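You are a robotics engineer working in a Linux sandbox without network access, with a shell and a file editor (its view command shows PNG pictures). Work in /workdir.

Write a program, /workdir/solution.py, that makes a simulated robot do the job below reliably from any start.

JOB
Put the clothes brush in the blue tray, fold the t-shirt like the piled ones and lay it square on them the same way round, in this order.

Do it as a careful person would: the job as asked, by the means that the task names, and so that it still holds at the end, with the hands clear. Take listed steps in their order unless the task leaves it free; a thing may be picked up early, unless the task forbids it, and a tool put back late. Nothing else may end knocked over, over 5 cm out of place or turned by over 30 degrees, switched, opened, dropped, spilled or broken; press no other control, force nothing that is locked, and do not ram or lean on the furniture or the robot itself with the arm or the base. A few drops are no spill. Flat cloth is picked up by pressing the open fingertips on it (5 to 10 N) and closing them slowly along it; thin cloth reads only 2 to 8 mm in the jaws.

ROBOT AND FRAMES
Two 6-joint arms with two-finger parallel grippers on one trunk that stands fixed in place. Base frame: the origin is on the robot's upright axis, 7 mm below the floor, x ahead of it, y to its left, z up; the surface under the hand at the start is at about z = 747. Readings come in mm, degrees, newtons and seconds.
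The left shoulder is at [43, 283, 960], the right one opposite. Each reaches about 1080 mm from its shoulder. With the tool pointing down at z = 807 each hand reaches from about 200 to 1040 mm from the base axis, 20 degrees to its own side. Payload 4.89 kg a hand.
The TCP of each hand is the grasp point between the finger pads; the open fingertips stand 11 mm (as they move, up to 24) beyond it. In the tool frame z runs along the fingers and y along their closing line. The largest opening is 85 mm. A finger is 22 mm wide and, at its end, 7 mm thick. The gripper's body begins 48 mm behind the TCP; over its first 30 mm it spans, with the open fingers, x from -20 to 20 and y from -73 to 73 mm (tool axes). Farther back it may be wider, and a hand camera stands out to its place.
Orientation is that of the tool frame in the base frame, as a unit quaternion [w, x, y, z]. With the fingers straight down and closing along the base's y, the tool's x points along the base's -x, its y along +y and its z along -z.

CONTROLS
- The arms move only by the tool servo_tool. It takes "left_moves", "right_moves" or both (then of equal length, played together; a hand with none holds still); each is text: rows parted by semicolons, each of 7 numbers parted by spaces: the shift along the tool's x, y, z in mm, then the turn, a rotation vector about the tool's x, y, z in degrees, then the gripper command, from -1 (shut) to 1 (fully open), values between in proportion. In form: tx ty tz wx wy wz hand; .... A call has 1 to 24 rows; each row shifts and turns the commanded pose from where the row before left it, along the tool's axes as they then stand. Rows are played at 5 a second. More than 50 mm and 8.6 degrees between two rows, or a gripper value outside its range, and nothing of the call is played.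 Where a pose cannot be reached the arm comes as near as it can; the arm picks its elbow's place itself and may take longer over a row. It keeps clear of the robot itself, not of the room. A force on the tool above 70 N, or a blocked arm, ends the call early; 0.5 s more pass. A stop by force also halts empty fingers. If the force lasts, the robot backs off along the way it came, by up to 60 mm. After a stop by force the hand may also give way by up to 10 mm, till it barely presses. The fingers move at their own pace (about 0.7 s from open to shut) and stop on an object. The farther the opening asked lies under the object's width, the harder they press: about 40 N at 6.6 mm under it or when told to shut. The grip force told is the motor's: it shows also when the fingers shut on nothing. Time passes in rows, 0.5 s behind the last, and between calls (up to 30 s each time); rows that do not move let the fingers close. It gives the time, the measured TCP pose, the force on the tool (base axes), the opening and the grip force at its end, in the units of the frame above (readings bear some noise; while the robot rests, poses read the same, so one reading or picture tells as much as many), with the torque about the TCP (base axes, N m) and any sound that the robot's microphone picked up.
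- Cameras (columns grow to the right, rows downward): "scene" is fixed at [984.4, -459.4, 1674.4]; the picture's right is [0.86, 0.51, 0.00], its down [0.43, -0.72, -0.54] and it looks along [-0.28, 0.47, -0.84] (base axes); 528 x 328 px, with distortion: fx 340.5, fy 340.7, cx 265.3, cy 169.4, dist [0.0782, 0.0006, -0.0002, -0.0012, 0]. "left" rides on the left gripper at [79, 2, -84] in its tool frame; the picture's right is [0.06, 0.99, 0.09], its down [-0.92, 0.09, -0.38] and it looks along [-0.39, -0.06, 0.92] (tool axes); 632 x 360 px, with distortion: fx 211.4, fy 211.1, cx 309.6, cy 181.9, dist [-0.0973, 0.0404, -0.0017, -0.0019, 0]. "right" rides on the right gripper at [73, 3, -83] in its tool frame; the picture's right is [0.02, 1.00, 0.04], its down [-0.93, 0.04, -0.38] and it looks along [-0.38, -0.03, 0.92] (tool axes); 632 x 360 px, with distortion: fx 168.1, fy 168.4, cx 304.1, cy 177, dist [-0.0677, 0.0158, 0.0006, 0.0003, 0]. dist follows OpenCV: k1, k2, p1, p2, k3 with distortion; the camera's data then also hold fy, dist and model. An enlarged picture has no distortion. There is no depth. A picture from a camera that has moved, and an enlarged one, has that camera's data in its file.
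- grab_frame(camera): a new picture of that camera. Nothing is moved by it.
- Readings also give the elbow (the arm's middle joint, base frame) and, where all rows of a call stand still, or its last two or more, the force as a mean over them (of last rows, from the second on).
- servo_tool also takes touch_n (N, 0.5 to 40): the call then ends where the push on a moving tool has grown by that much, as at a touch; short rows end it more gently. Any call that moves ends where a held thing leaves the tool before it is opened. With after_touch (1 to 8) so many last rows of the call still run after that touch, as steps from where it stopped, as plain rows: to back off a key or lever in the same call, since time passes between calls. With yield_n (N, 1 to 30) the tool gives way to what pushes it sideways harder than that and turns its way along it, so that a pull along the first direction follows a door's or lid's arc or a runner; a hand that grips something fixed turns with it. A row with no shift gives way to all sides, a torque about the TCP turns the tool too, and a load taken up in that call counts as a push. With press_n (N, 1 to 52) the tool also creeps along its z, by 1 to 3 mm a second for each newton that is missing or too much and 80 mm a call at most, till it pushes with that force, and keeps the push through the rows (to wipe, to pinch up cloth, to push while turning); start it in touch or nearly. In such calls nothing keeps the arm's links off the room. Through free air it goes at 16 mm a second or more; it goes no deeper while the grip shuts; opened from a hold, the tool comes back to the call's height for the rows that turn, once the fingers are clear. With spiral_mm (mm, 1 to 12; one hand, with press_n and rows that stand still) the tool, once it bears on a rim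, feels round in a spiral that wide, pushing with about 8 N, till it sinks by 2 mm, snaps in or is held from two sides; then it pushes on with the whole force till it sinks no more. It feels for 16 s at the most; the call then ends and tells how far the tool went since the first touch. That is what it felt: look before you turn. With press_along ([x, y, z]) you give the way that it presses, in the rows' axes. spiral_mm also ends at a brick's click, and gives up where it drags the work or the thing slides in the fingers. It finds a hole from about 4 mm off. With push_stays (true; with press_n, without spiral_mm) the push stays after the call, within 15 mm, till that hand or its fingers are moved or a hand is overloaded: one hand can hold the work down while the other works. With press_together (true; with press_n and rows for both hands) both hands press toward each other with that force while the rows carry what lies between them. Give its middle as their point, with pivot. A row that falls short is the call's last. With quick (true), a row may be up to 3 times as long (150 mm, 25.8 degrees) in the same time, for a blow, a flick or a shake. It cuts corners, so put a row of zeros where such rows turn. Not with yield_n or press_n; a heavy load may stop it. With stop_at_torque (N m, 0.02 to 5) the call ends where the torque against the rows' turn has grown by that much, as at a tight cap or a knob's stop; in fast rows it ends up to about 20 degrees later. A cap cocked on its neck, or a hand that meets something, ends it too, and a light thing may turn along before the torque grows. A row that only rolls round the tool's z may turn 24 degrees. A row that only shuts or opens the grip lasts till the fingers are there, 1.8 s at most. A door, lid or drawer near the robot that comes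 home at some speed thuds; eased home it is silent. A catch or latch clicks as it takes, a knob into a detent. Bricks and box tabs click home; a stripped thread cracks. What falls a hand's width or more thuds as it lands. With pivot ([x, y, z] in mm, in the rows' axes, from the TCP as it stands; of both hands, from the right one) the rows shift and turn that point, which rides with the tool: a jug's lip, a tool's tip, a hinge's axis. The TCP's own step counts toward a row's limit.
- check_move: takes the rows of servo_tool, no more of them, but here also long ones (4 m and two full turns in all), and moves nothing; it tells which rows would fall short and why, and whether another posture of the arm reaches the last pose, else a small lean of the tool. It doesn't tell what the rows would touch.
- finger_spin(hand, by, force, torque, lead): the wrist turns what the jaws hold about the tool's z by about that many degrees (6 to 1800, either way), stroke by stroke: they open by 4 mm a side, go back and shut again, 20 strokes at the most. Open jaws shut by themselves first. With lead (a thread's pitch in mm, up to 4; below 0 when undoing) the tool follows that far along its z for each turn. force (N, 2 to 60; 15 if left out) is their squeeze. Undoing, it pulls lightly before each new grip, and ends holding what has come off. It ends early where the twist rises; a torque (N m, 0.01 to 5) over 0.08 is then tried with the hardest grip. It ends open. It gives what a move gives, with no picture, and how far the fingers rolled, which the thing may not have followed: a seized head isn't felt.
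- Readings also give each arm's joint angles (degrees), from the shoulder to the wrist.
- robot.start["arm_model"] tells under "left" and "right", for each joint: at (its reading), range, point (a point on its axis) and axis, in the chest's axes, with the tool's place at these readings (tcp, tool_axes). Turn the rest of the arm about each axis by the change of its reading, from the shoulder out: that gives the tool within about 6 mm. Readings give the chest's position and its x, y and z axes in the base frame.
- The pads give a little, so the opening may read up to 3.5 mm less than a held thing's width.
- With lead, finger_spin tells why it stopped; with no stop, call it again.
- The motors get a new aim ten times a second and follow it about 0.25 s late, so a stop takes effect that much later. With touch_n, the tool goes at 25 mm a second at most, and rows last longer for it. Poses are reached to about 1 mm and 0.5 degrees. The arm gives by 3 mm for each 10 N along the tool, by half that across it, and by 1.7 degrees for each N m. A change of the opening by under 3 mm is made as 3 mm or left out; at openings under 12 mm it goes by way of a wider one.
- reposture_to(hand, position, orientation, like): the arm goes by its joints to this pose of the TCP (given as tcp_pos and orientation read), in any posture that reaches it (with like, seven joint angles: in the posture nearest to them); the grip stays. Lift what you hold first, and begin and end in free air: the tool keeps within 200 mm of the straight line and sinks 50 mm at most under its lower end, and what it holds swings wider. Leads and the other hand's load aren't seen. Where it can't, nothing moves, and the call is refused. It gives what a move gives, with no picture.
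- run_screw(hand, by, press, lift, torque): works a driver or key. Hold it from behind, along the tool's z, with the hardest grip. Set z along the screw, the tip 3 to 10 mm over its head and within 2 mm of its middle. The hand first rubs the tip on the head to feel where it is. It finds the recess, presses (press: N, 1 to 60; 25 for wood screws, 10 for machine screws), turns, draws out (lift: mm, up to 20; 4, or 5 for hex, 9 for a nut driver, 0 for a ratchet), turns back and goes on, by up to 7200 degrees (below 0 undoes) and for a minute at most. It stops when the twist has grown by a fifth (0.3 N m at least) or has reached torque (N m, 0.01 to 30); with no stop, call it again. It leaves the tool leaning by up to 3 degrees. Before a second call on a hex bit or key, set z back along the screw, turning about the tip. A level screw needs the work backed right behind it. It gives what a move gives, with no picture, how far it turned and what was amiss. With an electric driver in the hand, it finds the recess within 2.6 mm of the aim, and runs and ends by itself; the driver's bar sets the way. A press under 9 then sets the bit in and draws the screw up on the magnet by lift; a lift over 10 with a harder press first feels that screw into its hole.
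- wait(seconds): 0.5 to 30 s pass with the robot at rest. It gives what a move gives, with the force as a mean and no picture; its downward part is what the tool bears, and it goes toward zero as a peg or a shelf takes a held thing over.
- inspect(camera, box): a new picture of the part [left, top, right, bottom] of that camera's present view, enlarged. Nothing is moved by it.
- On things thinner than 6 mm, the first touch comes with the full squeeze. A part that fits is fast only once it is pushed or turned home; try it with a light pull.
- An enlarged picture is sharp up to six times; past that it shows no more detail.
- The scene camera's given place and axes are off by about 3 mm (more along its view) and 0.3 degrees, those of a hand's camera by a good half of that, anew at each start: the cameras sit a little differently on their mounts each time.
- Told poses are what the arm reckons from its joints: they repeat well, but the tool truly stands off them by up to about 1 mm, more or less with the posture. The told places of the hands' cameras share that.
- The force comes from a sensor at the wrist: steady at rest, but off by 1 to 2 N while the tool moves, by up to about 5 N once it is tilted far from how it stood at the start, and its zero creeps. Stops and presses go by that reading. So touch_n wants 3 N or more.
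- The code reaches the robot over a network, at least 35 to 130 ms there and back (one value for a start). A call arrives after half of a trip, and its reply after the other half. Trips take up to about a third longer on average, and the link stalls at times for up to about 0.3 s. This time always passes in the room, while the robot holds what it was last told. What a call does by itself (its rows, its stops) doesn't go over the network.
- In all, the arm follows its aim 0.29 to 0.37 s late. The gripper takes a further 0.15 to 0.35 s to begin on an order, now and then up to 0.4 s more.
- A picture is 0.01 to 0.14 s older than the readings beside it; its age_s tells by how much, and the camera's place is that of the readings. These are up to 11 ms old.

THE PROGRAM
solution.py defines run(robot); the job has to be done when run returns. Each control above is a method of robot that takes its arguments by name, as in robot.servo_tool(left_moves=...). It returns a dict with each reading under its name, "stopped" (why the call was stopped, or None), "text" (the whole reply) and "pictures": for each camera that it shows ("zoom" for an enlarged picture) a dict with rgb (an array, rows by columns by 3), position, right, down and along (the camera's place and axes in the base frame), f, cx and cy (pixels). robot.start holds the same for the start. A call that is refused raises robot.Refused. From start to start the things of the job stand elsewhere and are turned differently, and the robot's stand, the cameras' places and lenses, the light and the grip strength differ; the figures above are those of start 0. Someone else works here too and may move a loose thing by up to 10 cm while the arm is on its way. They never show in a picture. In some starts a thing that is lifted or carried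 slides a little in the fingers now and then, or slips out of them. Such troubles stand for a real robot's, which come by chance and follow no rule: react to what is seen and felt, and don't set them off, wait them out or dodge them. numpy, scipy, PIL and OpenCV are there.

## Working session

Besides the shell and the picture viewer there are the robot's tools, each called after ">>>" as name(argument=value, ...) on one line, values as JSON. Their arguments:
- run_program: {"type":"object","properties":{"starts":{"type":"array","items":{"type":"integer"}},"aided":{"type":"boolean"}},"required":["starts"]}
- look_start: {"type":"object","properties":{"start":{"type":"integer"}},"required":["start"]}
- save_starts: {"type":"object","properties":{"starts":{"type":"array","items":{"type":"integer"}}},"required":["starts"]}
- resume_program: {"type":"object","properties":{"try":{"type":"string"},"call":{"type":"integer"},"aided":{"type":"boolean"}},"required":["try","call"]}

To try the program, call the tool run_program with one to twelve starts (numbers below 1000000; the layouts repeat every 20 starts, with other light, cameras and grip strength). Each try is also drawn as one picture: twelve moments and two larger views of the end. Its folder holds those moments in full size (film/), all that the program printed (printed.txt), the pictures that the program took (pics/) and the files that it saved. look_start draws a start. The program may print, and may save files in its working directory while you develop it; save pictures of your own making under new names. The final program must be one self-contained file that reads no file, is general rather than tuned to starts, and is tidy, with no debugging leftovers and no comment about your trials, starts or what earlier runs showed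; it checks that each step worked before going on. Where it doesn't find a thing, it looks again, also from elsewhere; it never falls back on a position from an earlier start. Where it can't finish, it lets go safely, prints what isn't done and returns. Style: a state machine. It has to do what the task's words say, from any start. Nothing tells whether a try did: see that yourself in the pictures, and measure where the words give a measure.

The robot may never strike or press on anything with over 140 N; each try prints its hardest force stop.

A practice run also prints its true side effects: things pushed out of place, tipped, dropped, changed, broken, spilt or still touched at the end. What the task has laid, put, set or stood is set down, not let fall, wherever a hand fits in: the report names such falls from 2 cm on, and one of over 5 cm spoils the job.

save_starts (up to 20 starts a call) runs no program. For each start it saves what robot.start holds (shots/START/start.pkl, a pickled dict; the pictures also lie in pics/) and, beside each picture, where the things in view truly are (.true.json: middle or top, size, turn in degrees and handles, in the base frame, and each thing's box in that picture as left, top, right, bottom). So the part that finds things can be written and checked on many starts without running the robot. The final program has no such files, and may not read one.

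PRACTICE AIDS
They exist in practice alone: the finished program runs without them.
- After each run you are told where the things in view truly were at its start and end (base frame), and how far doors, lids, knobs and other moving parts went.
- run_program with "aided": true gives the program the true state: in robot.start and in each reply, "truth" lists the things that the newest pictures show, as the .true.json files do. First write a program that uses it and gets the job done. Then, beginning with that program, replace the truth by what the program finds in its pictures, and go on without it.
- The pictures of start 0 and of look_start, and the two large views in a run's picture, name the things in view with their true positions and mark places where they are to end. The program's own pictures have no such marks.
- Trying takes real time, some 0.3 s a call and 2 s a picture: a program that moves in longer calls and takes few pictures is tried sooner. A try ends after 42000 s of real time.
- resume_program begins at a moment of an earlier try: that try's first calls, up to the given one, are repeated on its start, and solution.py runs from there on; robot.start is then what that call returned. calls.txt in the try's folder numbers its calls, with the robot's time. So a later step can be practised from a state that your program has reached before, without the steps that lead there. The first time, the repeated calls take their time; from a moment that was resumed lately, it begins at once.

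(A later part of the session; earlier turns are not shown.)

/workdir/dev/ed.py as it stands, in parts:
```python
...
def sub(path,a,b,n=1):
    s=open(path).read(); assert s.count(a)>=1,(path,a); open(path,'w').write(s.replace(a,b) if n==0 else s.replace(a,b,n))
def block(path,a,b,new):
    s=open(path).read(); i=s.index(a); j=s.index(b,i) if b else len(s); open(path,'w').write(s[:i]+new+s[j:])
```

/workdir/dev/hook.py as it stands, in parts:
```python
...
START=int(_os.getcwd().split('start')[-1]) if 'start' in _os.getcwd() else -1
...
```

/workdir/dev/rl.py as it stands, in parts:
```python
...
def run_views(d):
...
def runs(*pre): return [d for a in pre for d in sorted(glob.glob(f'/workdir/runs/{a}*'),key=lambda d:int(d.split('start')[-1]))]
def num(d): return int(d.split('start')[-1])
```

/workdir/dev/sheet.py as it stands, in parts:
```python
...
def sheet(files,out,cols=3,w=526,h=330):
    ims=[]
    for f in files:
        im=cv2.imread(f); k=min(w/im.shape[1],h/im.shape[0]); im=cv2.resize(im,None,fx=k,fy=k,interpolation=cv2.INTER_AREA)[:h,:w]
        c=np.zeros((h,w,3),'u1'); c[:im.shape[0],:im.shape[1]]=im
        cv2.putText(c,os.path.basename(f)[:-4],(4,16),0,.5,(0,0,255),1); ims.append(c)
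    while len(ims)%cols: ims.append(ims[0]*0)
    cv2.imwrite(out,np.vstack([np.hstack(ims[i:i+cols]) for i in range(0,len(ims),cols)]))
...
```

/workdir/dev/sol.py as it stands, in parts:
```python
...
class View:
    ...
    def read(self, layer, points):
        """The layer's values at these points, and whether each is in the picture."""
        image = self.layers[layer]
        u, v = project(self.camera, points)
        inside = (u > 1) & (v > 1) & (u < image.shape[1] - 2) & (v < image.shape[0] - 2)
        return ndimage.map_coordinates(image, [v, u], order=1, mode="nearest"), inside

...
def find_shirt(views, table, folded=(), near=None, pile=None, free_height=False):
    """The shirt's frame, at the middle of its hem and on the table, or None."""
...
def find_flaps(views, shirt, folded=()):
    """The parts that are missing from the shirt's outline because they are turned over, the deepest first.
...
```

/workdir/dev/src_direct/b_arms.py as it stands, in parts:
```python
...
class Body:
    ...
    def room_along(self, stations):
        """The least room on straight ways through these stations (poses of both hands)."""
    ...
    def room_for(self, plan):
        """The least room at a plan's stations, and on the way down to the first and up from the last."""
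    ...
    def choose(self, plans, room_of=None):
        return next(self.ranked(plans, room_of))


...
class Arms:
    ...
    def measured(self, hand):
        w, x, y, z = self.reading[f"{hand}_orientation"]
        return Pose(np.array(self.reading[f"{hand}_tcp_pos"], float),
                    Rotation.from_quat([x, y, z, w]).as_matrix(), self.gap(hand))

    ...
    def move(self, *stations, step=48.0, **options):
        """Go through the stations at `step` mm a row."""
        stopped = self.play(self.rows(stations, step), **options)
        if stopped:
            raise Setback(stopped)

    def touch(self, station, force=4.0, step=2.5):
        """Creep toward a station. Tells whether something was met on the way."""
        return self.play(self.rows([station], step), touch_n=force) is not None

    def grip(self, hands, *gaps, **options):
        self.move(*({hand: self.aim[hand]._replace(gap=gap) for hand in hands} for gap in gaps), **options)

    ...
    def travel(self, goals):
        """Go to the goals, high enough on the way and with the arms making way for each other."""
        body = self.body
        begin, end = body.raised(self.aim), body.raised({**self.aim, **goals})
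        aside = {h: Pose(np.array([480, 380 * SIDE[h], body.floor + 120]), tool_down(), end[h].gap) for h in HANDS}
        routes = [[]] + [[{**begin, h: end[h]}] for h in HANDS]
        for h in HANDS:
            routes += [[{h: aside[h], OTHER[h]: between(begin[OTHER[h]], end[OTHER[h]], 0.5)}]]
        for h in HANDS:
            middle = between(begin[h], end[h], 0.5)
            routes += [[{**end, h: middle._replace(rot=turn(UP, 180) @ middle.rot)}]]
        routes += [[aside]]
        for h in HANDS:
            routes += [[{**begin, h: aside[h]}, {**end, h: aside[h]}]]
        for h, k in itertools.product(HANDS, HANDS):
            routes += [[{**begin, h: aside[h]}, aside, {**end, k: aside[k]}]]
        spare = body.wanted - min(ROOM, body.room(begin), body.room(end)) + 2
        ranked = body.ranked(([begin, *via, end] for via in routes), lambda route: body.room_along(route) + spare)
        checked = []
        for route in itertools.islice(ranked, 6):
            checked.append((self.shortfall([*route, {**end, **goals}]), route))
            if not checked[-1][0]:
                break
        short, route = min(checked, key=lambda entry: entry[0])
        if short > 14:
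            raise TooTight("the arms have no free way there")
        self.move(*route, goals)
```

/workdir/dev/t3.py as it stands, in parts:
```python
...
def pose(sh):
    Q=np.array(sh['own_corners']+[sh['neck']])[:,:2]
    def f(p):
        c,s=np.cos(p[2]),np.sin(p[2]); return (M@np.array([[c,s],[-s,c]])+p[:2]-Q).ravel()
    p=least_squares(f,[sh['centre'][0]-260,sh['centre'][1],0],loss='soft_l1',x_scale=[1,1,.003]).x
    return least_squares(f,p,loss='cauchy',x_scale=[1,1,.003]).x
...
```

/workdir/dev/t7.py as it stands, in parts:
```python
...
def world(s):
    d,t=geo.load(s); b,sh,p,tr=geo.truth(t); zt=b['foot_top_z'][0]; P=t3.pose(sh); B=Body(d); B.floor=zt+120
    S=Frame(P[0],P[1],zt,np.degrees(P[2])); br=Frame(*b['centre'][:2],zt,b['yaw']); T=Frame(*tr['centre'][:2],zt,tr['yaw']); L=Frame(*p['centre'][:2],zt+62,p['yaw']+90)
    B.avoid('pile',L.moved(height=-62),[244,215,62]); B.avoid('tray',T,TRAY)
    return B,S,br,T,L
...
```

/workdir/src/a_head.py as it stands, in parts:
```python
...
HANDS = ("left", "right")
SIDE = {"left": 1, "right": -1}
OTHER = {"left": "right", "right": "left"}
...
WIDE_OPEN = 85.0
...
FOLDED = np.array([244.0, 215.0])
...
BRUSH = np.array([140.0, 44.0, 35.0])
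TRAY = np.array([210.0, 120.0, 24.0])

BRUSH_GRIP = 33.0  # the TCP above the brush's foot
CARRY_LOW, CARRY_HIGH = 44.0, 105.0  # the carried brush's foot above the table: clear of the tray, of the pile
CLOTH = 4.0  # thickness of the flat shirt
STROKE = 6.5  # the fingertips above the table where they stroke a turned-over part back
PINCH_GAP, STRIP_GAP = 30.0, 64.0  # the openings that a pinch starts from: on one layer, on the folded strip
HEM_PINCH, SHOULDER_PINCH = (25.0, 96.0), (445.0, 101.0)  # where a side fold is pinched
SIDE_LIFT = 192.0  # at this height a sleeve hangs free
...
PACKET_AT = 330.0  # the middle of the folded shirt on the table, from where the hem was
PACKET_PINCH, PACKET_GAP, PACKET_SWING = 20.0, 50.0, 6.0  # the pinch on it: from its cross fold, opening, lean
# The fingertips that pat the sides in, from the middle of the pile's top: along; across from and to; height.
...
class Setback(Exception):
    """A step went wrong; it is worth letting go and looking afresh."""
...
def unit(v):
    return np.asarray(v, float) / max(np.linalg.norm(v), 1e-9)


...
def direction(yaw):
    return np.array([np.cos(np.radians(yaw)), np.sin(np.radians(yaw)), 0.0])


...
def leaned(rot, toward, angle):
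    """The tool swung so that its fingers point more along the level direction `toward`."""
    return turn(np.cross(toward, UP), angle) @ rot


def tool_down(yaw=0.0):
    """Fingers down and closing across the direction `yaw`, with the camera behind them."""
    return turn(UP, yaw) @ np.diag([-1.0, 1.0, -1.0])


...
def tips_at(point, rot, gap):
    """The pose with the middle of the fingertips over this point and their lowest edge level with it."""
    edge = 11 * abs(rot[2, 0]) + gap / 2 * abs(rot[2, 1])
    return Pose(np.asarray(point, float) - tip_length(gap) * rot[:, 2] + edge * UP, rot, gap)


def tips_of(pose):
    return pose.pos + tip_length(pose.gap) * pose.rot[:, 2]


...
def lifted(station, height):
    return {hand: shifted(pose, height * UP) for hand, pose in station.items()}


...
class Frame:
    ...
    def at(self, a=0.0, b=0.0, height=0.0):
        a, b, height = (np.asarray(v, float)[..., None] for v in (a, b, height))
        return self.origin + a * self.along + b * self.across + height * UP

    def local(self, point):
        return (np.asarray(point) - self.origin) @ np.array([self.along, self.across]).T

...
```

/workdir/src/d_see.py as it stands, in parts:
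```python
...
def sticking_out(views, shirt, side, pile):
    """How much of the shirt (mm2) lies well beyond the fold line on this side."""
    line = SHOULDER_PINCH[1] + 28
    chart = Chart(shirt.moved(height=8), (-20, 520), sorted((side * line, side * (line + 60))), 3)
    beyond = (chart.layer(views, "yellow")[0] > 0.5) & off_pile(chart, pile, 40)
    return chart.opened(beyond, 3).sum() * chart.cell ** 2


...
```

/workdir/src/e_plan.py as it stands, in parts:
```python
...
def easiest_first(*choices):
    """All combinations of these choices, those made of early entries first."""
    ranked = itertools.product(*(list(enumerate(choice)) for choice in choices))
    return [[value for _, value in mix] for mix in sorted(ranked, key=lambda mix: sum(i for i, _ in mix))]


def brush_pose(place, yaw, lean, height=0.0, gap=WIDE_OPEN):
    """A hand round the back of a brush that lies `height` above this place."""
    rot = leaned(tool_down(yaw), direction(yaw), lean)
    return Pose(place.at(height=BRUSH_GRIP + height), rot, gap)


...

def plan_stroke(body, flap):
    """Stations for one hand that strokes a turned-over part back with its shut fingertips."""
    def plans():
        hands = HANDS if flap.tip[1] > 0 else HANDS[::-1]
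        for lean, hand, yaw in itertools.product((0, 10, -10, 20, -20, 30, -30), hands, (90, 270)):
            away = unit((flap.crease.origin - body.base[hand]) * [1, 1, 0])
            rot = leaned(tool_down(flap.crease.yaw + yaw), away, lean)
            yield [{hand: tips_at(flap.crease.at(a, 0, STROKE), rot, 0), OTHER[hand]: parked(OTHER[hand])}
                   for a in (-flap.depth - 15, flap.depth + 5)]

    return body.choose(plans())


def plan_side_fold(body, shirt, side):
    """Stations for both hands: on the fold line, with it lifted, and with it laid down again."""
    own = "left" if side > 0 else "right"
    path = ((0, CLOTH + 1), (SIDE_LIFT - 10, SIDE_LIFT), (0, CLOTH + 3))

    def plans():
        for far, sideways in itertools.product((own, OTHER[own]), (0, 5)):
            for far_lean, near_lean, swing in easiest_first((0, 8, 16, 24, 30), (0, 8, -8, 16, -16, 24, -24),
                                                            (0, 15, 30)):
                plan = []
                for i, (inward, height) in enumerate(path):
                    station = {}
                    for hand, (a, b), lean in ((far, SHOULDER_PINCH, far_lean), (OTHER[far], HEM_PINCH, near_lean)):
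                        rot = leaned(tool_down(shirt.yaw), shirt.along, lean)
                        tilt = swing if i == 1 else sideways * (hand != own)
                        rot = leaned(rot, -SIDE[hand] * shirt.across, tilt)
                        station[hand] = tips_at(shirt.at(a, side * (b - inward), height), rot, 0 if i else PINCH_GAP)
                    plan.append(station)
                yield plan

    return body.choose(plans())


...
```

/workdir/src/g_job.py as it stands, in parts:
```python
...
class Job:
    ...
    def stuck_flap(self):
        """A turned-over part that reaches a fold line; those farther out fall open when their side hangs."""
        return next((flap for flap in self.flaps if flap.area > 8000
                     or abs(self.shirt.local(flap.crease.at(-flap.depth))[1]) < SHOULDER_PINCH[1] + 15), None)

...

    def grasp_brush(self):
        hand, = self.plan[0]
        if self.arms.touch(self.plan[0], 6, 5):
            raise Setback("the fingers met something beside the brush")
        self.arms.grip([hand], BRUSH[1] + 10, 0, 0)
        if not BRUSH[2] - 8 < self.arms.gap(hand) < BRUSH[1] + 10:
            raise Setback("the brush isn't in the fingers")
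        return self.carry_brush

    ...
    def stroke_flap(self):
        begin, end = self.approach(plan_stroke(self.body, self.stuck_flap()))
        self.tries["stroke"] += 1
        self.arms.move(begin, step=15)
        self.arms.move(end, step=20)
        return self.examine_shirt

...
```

```bash
cd /workdir/dev; grep -v '^     [TP]' ../runs/034_start514/log.txt | sed -n '50,95p' | cut -c1-150 | grep -v 'inspe\|grab_'; ls ../runs/034_start514/pics | head -50 | grep png | tr '\n' ' '; cat rl.py
```

```text
== grasp_brush
#41 servo {'touch_n': 6} real=52 t=60.7 | l [723.7,327.0,764.7] F[-0.3,-0.4,0.8] g85.2/0.2 stopped in row 7 (left hand): the force on the tool changed
   => grasp_brush shirt (319 -55 736 -0.9) pile (481 340 792 -8.3) tray (726 376 730 107.4) brush (723 327 730 108.0) table 730.0
== recover
#42 wait {'seconds': 0.8} real=54 t=62.1 | l [723.7,327.0,764.7] F[0.0,-0.5,0.5] g85.2/0.1 | r [397.6,-639.0,1199.7] F[0.1,0.4,0.0] g84.8/0.1 
   => recover shirt (319 -55 736 -0.9) pile (481 340 792 -8.3) tray (726 376 730 107.4) brush (723 327 730 108.0) table 730.0
== look_for_brush
#44 servo  real=56 t=65.5 | l [764.4,378.5,1014.8] F[-0.6,-0.3,-0.1] g85.2/0.0 | r [397.7,-639.0,1199.7] F[0.4,0.2,0.2] g84.8/0.1 
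#47 servo  real=58 t=67.3 | l [761.9,329.6,1014.8] F[-0.7,0.4,0.1] g85.2/0.0 | r [397.6,-639.0,1199.7] F[0.0,0.4,-0.4] g84.8/0.0 
   => look_for_brush shirt (319 -55 736 -0.9) pile (481 340 792 -8.3) tray (726 376 730 107.3) brush (724 327 730 106.7) table 730.0
== aim_at_brush
#50 servo  real=60 t=70.6 | l [723.6,326.5,867.9] F[-0.3,-0.1,-0.2] g85.2/0.0 | r [397.6,-639.0,1199.6] F[-0.2,0.0,-0.7] g84.8/0.0 
#52 servo  real=62 t=72.1 | l [723.8,326.7,795.2] F[-0.6,-0.5,-0.4] g85.2/0.1 
   => aim_at_brush shirt (319 -55 736 -0.9) pile (481 340 792 -8.3) tray (726 376 730 107.3) brush (724 327 730 106.7) table 730.0
== grasp_brush
#54 servo {'touch_n': 6} real=64 t=74.6 | l [724.1,326.8,765.1] F[-0.4,-0.3,0.7] g85.2/0.6 stopped in row 7 (left hand): the force on the tool changed
   => grasp_brush shirt (319 -55 736 -0.9) pile (481 340 792 -8.3) tray (726 376 730 107.3) brush (724 327 730 106.7) table 730.0
== recover
#55 wait {'seconds': 0.8} real=65 t=75.9 | l [724.1,326.8,765.2] F[-0.4,-0.4,0.4] g85.2/0.0 | r [397.6,-639.0,1199.7] F[-0.1,0.3,-0.4] g84.8/0.1 
   => recover shirt (319 -55 736 -0.9) pile (481 340 792 -8.3) tray (726 376 730 107.3) brush (724 327 730 106.7) table 730.0
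== look_for_brush
#57 servo  real=68 t=79.3 | l [764.9,378.8,1014.2] F[-0.5,-0.5,-0.2] g85.2/0.0 | r [397.7,-639.0,1199.7] F[-0.1,0.7,-0.2] g84.8/0.0 
#60 servo  real=69 t=81.1 | l [763.0,329.1,1014.5] F[0.2,-0.2,0.1] g85.2/0.0 | r [397.5,-639.1,1199.7] F[0.0,0.8,-0.1] g84.8/0.1 
   => look_for_brush shirt (319 -55 736 -0.9) pile (481 340 792 -8.3) tray (726 376 730 107.3) brush (723 326 730 106.7) table 730.0
== aim_at_brush
#63 servo  real=72 t=84.6 | l [722.9,325.8,868.4] F[-0.2,-0.3,-0.3] g85.2/0.1 | r [397.6,-639.1,1199.6] F[0.0,0.5,-0.3] g84.8/0.1 
#65 servo  real=73 t=86.1 | l [722.5,325.9,795.0] F[-0.1,0.0,-0.3] g85.2/0.1 
   => aim_at_brush shirt (319 -55 736 -0.9) pile (481 340 792 -8.3) tray (726 376 730 107.3) brush (723 326 730 106.7) table 730.0
== grasp_brush
#67 servo {'touch_n': 6} real=75 t=88.3 | l [723.2,326.1,764.4] F[-1.1,0.1,2.4] g85.2/0.2 
#68 servo  real=79 t=91.2 | l [721.7,325.2,775.4] F[-11.0,-1.5,28.9] g44.0/35.6 
   => grasp_brush shirt (319 -55 736 -0.9) pile (481 340 792 -8.3) tray (726 376 730 107.3) brush (723 326 730 106.7) table 730.0
== carry_brush
#69 servo  real=80 t=92.5 | l [722.4,325.5,803.0] F[-0.5,0.0,-1.0] g44.0/34.6 
#70 servo  real=81 t=93.9 | l [726.8,376.3,803.4] F[-0.7,-0.3,-0.9] g44.0/35.4 
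   => carry_brush shirt (319 -55 736 -0.9) pile (481 340 792 -8.3) tray (726 376 730 107.3) brush None table 730.0
== set_brush_down
000_left.png 000_right.png 000_scene.png 003_left.png 004_zoom.png 014_zoom.png 018_zoom.png 022_left.png 024_left.png 034_zoom.png 038_left.png 039_zoom.png 042_zoom.png 046_left.png 048_left.png 054_zoom.png 058_zoom.png 061_left.png 063_left.png 069_zoom.png 073_zoom.png 076_left.png 078_left.png 085_left.png 094_zoom.png # load views of a run by state
from sol import *
import geo,glob,os,re,json
def run_views(d):
    files=sorted(f for f in glob.glob(d+'/pics/*.png') if not os.path.basename(f).startswith('000'))
    s=int(d.split('start')[-1]); out=[]; i=0; state=None; k=0
    C=lambda q:np.array([q['right'],q['down'],q['along']]).T
    gap={'left':85.,'right':85.}; pos={}; mount={}
    for l in open(d+'/log.txt'):
        if l.startswith('=='): state=l.split()[1]; k+=1
        for h in HANDS:
            m=re.search(r'\| '+h[0]+r' (\[.*?\]) F.*? g([-0-9.]+)/',l)
            if m: gap[h]=float(m[2]); pos[h]=np.array(eval(m[1]))
        m=re.match(r"#\d+ (inspe|grab_) \{'camera': '(\w+)'",l)
        if m:
            f=files[i]; i+=1; h=m[2]
            if h=='scene': continue
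            def mk(f=f,h=h,g=gap[h],P=pos.get(h)):
                p=geo.loadpic(f); p0=geo.loadpic(f'{d}/pics/000_{h}.png'); return View(p,Pose(P,C(p)@C(p0).T@tool_down(),g))
            out.append((state,k,f,mk))
    return out
def runs(*pre): return [d for a in pre for d in sorted(glob.glob(f'/workdir/runs/{a}*'),key=lambda d:int(d.split('start')[-1]))]
def num(d): return int(d.split('start')[-1])
```

```bash
cd /workdir/runs/034_start514/pics; python3 -c "
import cv2,numpy as np
a=[cv2.imread(f) for f in ('042_zoom.png','048_left.png','085_left.png')]
a=[cv2.resize(x,(int(x.shape[1]*300/x.shape[0]),300)) for x in a]
cv2.imwrite('/workdir/dev/sheet.png',np.hstack(a))"
```

```text
(no output)
```

View /workdir/dev/sheet.png

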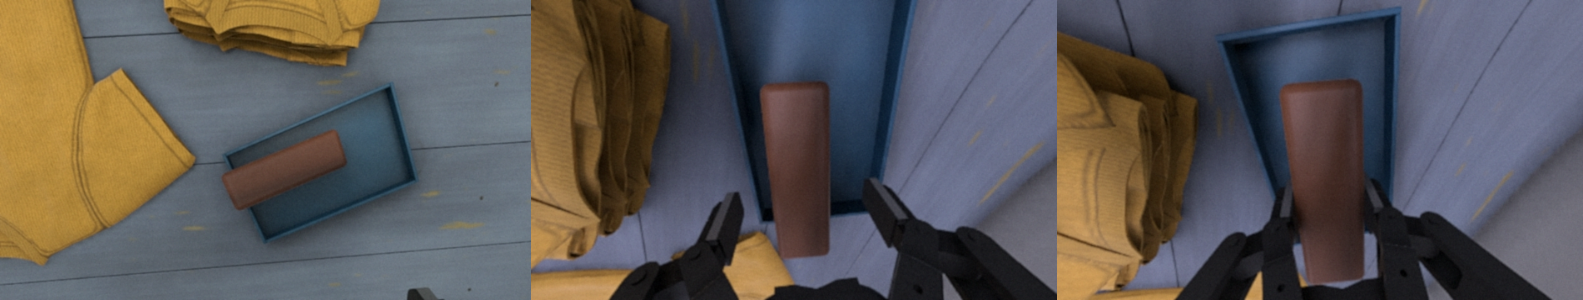

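```bash
cd /workdir/dev; cat t7.py | head -30; python3 - <<'E'
from ed import *
sub('src/b_arms.py','''        self.move(*route, goals)
''','''        self.move(*route, goals)
        self.aim = {hand: self.measured(hand)._replace(gap=self.aim[hand].gap) for hand in HANDS}
''')
sub('src/a_head.py','''BRUSH_GRIP = 33.0  # the TCP above the brush's foot
''','''BRUSH_GRIP, BRUSH_GAP = 33.0, 72.0  # the TCP above the brush's foot, and the opening that comes down round it
''')
sub('src/a_head.py','''STROKE = 6.5  # the fingertips above the table where they stroke a turned-over part back
''','''STROKE, PIN = 7.2, 2.0  # the fingertips above the table where they stroke a turned-over part back, and pin the rest
''')
sub('src/e_plan.py','''def brush_pose(place, yaw, lean, height=0.0, gap=WIDE_OPEN):''','''def brush_pose(place, yaw, lean, height):''')
sub('src/e_plan.py','''BRUSH_GRIP + height), rot, gap)''','''BRUSH_GRIP + height), rot, BRUSH_GAP)''')
block('src/e_plan.py','def plan_stroke','def plan_side_fold','''def plan_stroke(body, shirt, flap):
    """Stations for both hands, shut: one strokes a turned-over part back, the other pins the shirt behind it."""
    def plans():
        hands = HANDS if flap.crease.along[1] > 0 else HANDS[::-1]
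        for lean, hand, yaw, behind, inward in easiest_first((0, 10, -10, 20, -20, 30, -30), hands, (90, 270),
                                                             (220, 290, 150), (15, 35)):
            away = unit((flap.crease.origin - body.base[hand]) * [1, 1, 0])
            rot = leaned(tool_down(flap.crease.yaw + yaw), away, lean)
            spot = np.clip(shirt.local(flap.crease.at(-flap.depth - behind)), (30, -160), (400, 160))
            pin = tips_at(shirt.at(*spot, PIN), leaned(tool_down(), direction(90 * SIDE[hand]), inward), 0)
            yield [{hand: tips_at(flap.crease.at(a, 0, STROKE), rot, 0), OTHER[hand]: pin}
                   for a in (-flap.depth - 15, flap.depth + 5)]

    return body.choose(plans())


''')
sub('src/g_job.py','plan_stroke(self.body, self.stuck_flap())','plan_stroke(self.body, self.shirt, self.stuck_flap())')
block('src/g_job.py','    def grasp_brush','        self.arms.grip([hand], BRUSH[1]','''    def grasp_brush(self):
        (hand, pose), = self.plan[0].items()
        if self.arms.touch({hand: pose}, 6, 5):  # narrower, the fingers may pass inside the tray's rim
            narrow = {hand: pose._replace(gap=BRUSH[1] + 10)}
            self.arms.move(lifted({hand: pose}, 32), lifted(narrow, 32))
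            if self.arms.touch(narrow, 6, 5) and tips_of(self.arms.measured(hand))[2] > self.table + TRAY[2] + 4:
                raise Setback("the fingers met something beside the brush")
''')
E
cd ..; ./build.sh; cd dev; cat > t19.py <<'E'
from rl import *
from t7 import world
import time
from multiprocessing import Pool
def one(d):
    s=num(d); B,S,br,T,L=world(s%20)
    zt=float(re.findall(r'table ([0-9.]+)',open(d+'/log.txt').read())[-1])
    V=[v[3]() for v in [v for v in run_views(d) if v[0]=='examine_shirt'][:2]]
    S=find_shirt(V,zt,(),S.at(250),L); F=find_flaps(V,S)
    F=[flap for flap in F if flap.area>8000 or abs(S.local(flap.crease.at(-flap.depth))[1])<116]
    if not F: return f'{s} none'
    t=time.time(); p=plan_stroke(B,S,F[0])
    return f'{s} {s%20} room {B.room_for(p):.0f} {B.room_along(p):.0f} '+' '.join(h[0]+str(S.local(tips_of(p[0][h])).round())+str(S.local(tips_of(p[1][h])).round())+' lean%d'%np.degrees(np.arccos(-p[0][h].rot[2,2])+1e-3) for h in HANDS)+' %.1fs'%(time.time()-t)
D={num(d)%20:d for d in runs('021','022','023','024') if 'stroke_flap' in open(d+'/log.txt').read()}
with Pool(4) as p:
    for o in p.map(one,[D[k] for k in sorted(D)]): print(o)
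E
python3 t19.py
```

```text
from sol import *
import geo,t3,time
def world(s):
    d,t=geo.load(s); b,sh,p,tr=geo.truth(t); zt=b['foot_top_z'][0]; P=t3.pose(sh); B=Body(d); B.floor=zt+120
    S=Frame(P[0],P[1],zt,np.degrees(P[2])); br=Frame(*b['centre'][:2],zt,b['yaw']); T=Frame(*tr['centre'][:2],zt,tr['yaw']); L=Frame(*p['centre'][:2],zt+62,p['yaw']+90)
    B.avoid('pile',L.moved(height=-62),[244,215,62]); B.avoid('tray',T,TRAY)
    return B,S,br,T,L
def ln(pose,f): z=pose.rot[:,2]; return '%d/%d'%(round(np.degrees(np.arctan2(z@f.along,-z[2]))),round(np.degrees(np.arcsin(z@f.across))))
if __name__=='__main__':
  for s in range(20):
    B,S,br,T,L=world(s); t=time.time()
    pl=plan_brush(B,br,T); r=B.room_for(pl); h=list(pl[0])[0]; out=f'{s:2d} brush {h[0]} {ln(pl[0][h],br)} r{r:.0f}'
    for side in (1,-1):
        pl=plan_side_fold(B,S,side); r=B.room_for(pl); out+=f' | s{side} '+' '.join(ln(pl[0][h],S) for h in HANDS)+f' far={list(pl[0])[0][0]} r{r:.0f}'
    pl=plan_cross_fold(B,S,L); r=B.room_for(pl); out+=' | x '+', '.join(' '.join(ln(st[h],f) for h in HANDS) for st,f in zip(pl,(S,S,L,L)))+f' r{r:.0f} {B.room_along(pl):.0f}'
    print(out,'%.1fs'%(time.time()-t))
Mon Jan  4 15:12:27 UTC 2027
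440 0 room 124 124 l[113. 112.][113. 112.] lean15 r[227. -58.][ 379. -283.] lean0 0.0s
481 1 room 99 96 l[270.  66.][377. 284.] lean0 r[ 179. -118.][ 179. -118.] lean15 0.0s
503 3 room 129 129 l[293. 138.][293. 138.] lean15 r[331. -63.][ 373. -285.] lean0 0.0s
464 4 room 88 88 l[139.  66.][ -1. 182.] lean0 r[298. -63.][298. -63.] lean15 0.0s
485 5 room 98 129 l[359.  32.][498.  60.] lean0 r[158.  -8.][158.  -8.] lean15 0.0s
447 7 room 69 69 l[400. -15.][400. -15.] lean35 r[220. -88.][  -4. -175.] lean10 0.1s
468 8 room 123 123 l[153. 111.][153. 111.] lean15 r[254. -67.][ 377. -284.] lean0 0.0s
489 9 room 107 107 l[314.  58.][374. 285.] lean0 r[ 262. -140.][ 262. -140.] lean15 0.0s
430 none
471 11 room 79 79 l[307. 118.][307. 118.] lean15 r[161. -25.][  -1. -182.] lean0 0.0s
453 13 room 127 127 l[167.  76.][167.  76.] lean15 r[ 270. -101.][ 377. -284.] lean0 0.0s
475 15 room 94 133 l[178.  93.][ -4. 176.] lean0 r[365.   7.][365.   7.] lean15 0.0s
516 16 room 65 65 l[359.  16.][359.  16.] lean15 r[178. -80.][  -3. -177.] lean0 0.0s
459 19 room 62 69 l[97. -5.][97. -5.] lean35 r[300. -32.][498. -58.] lean20 0.1s
```

```bash
cd /workdir/dev; python3 pk.py packet,top 034
```

```text
512 | hang n213 h211,210 w64 g6,7 | packet a-138 b-119..106 neck(102 -8) hem(80 22)(79 -45) top43 | hang n205 h203,206 w56 g6,5 | top a-119 b-116..95 neck(122 -8) hem(98 23)(96 -38) top39
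514 | hang n213 h217,217 w98 g6,7 | packet a-134 b-126..118 neck(102 -10) hem(68 62)(65 -42) top53 | hang n212 h208,215 w106 g6,4 | top a-115 b-120..119 neck(121 -7) hem(101 63)(94 -51) top43
532 | hang n211 h208,220 w86 g6,7 | packet a-100 b-138..106 neck(125 -16) hem(87 27)(74 -73) top42 | hang n225 h218,231 w137 g2,3 | top a-109 b-148..96 neck(132 -26) hem(97 36)(80 -109) top39
534 | hang n211 h218,205 w68 g6,6 | packet a-132 b-121..102 neck(105 -9) hem(84 49)(78 -32) top40 | hang n227 h230,243 w150 g3,3 | top a-95 b-112..109 neck(135 18) hem(104 64)(41 -107) top42
539 | hang n204 h221,213 w50 g6,6 | packet a-110 b-111..110 neck(114 18) hem(99 27)(89 -26) top36 | hang n205 h216,217 w70 g6,4 | top a-99 b-119..105 neck(126 8) hem(113 22)(108 -47) top34
552 | hang n209 h220,220 w81 g6,6 | packet a-123 b-111..123 neck(106 -6) hem(94 47)(91 -44) top40 | hang n187 h197,189 w60 g7,7 | top a-141 b-131..120 neck(88 -15) hem(97 32)(88 -40) top33
554 | hang n213 h208,205 w80 g6,6 | packet a-134 b-115..104 neck(105 4) hem(78 47)(83 -41) top40 | hang n205 h198,203 w73 g7,6 | top a-124 b-110..106 neck(113 0) hem(89 31)(90 -45) top38
559 | hang n204 h221,214 w52 g6,6 | packet a-111 b-110..106 neck(113 -3) hem(94 34)(94 -27) top36 | hang n179 h190,189 w42 g8,7 | top a-126 b-107..102 neck(100 3) hem(91 21)(94 -27) top34
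572 | hang n210 h213,210 w52 g7,6 | packet a-122 b-113..120 neck(107 -3) hem(86 40)(80 -24) top42 | hang n213 h212,209 w69 g6,4 | top a-114 b-124..108 neck(123 -2) hem(98 43)(95 -31) top38
574 | hang n211 h220,213 w72 g8,7 | packet a-121 b-128..99 neck(112 -22) hem(89 48)(91 -37) top39 | hang n221 h219,243 w165 g6,3 | top a-110 b-109..113 neck(115 6) hem(107 79)(85 -86) top40
579 | hang n207 h214,210 w67 g6,7 | packet a-134 b-127..100 neck(106 -7) hem(89 33)(77 -50) top40 | hang n206 h215,206 w71 g8,6 | top a-102 b-119..105 neck(126 -7) hem(104 30)(109 -40) top38
```

View /workdir/dev/sheet.png

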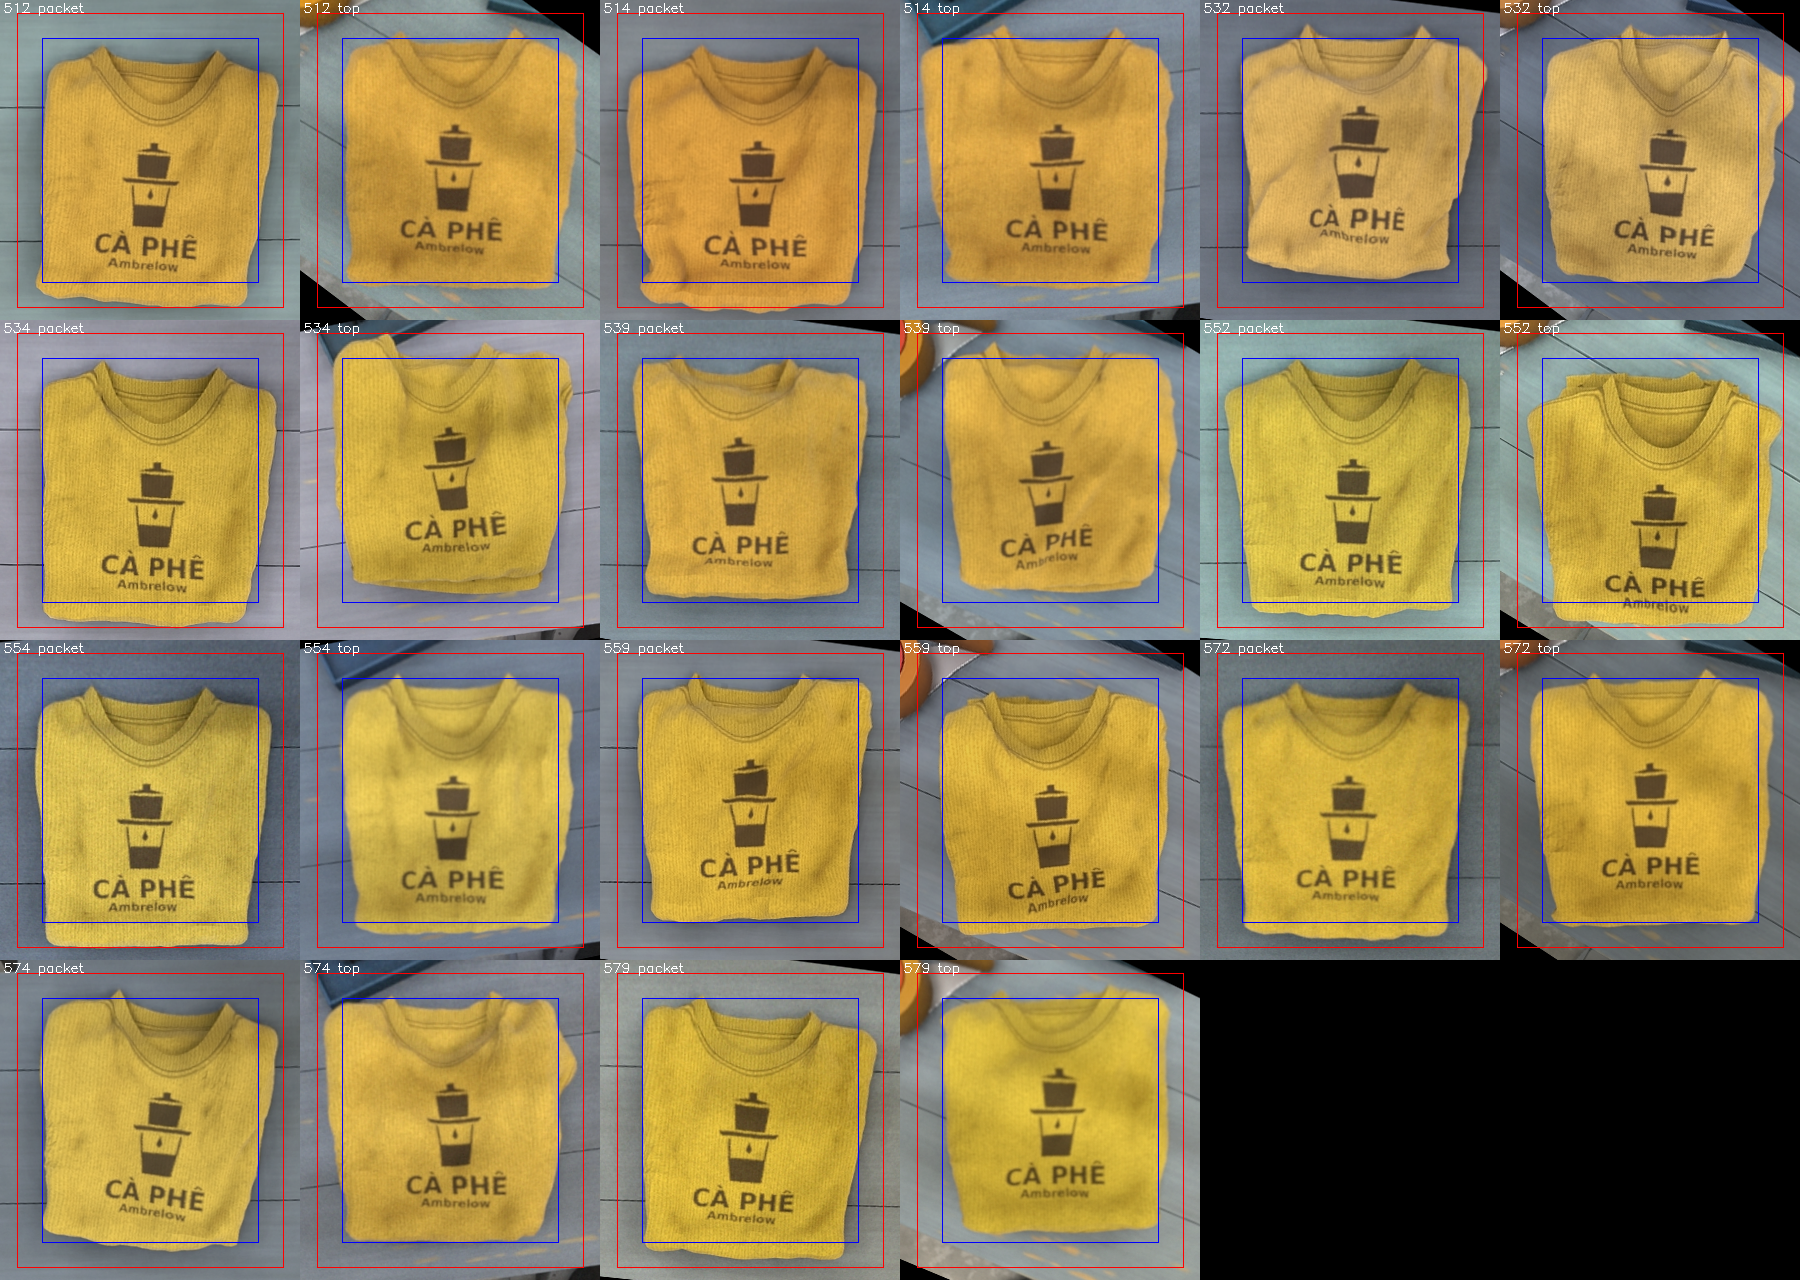

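```bash
cd /workdir/dev; python3 - <<'E'
from ed import *
sub('src/d_see.py','line = SHOULDER_PINCH[1] + 28','line = FOLDED[1] / 2 + 20')
sub('src/a_head.py','= 20.0, 50.0, 6.0','= 22.0, 64.0, 6.0')
E
cat > var.py <<'E'
_b=[88,82][[620,621,623,624,625,627,629,631,633,635,636,639].index(START)%2]
SHOULDER_PINCH=(445.0,float(_b)); SIDE_LIFT=192.0+101-_b
E
cd ..; ./build.sh dev/hook.py dev/full.py dev/var.py
```

```text
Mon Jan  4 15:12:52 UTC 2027
```

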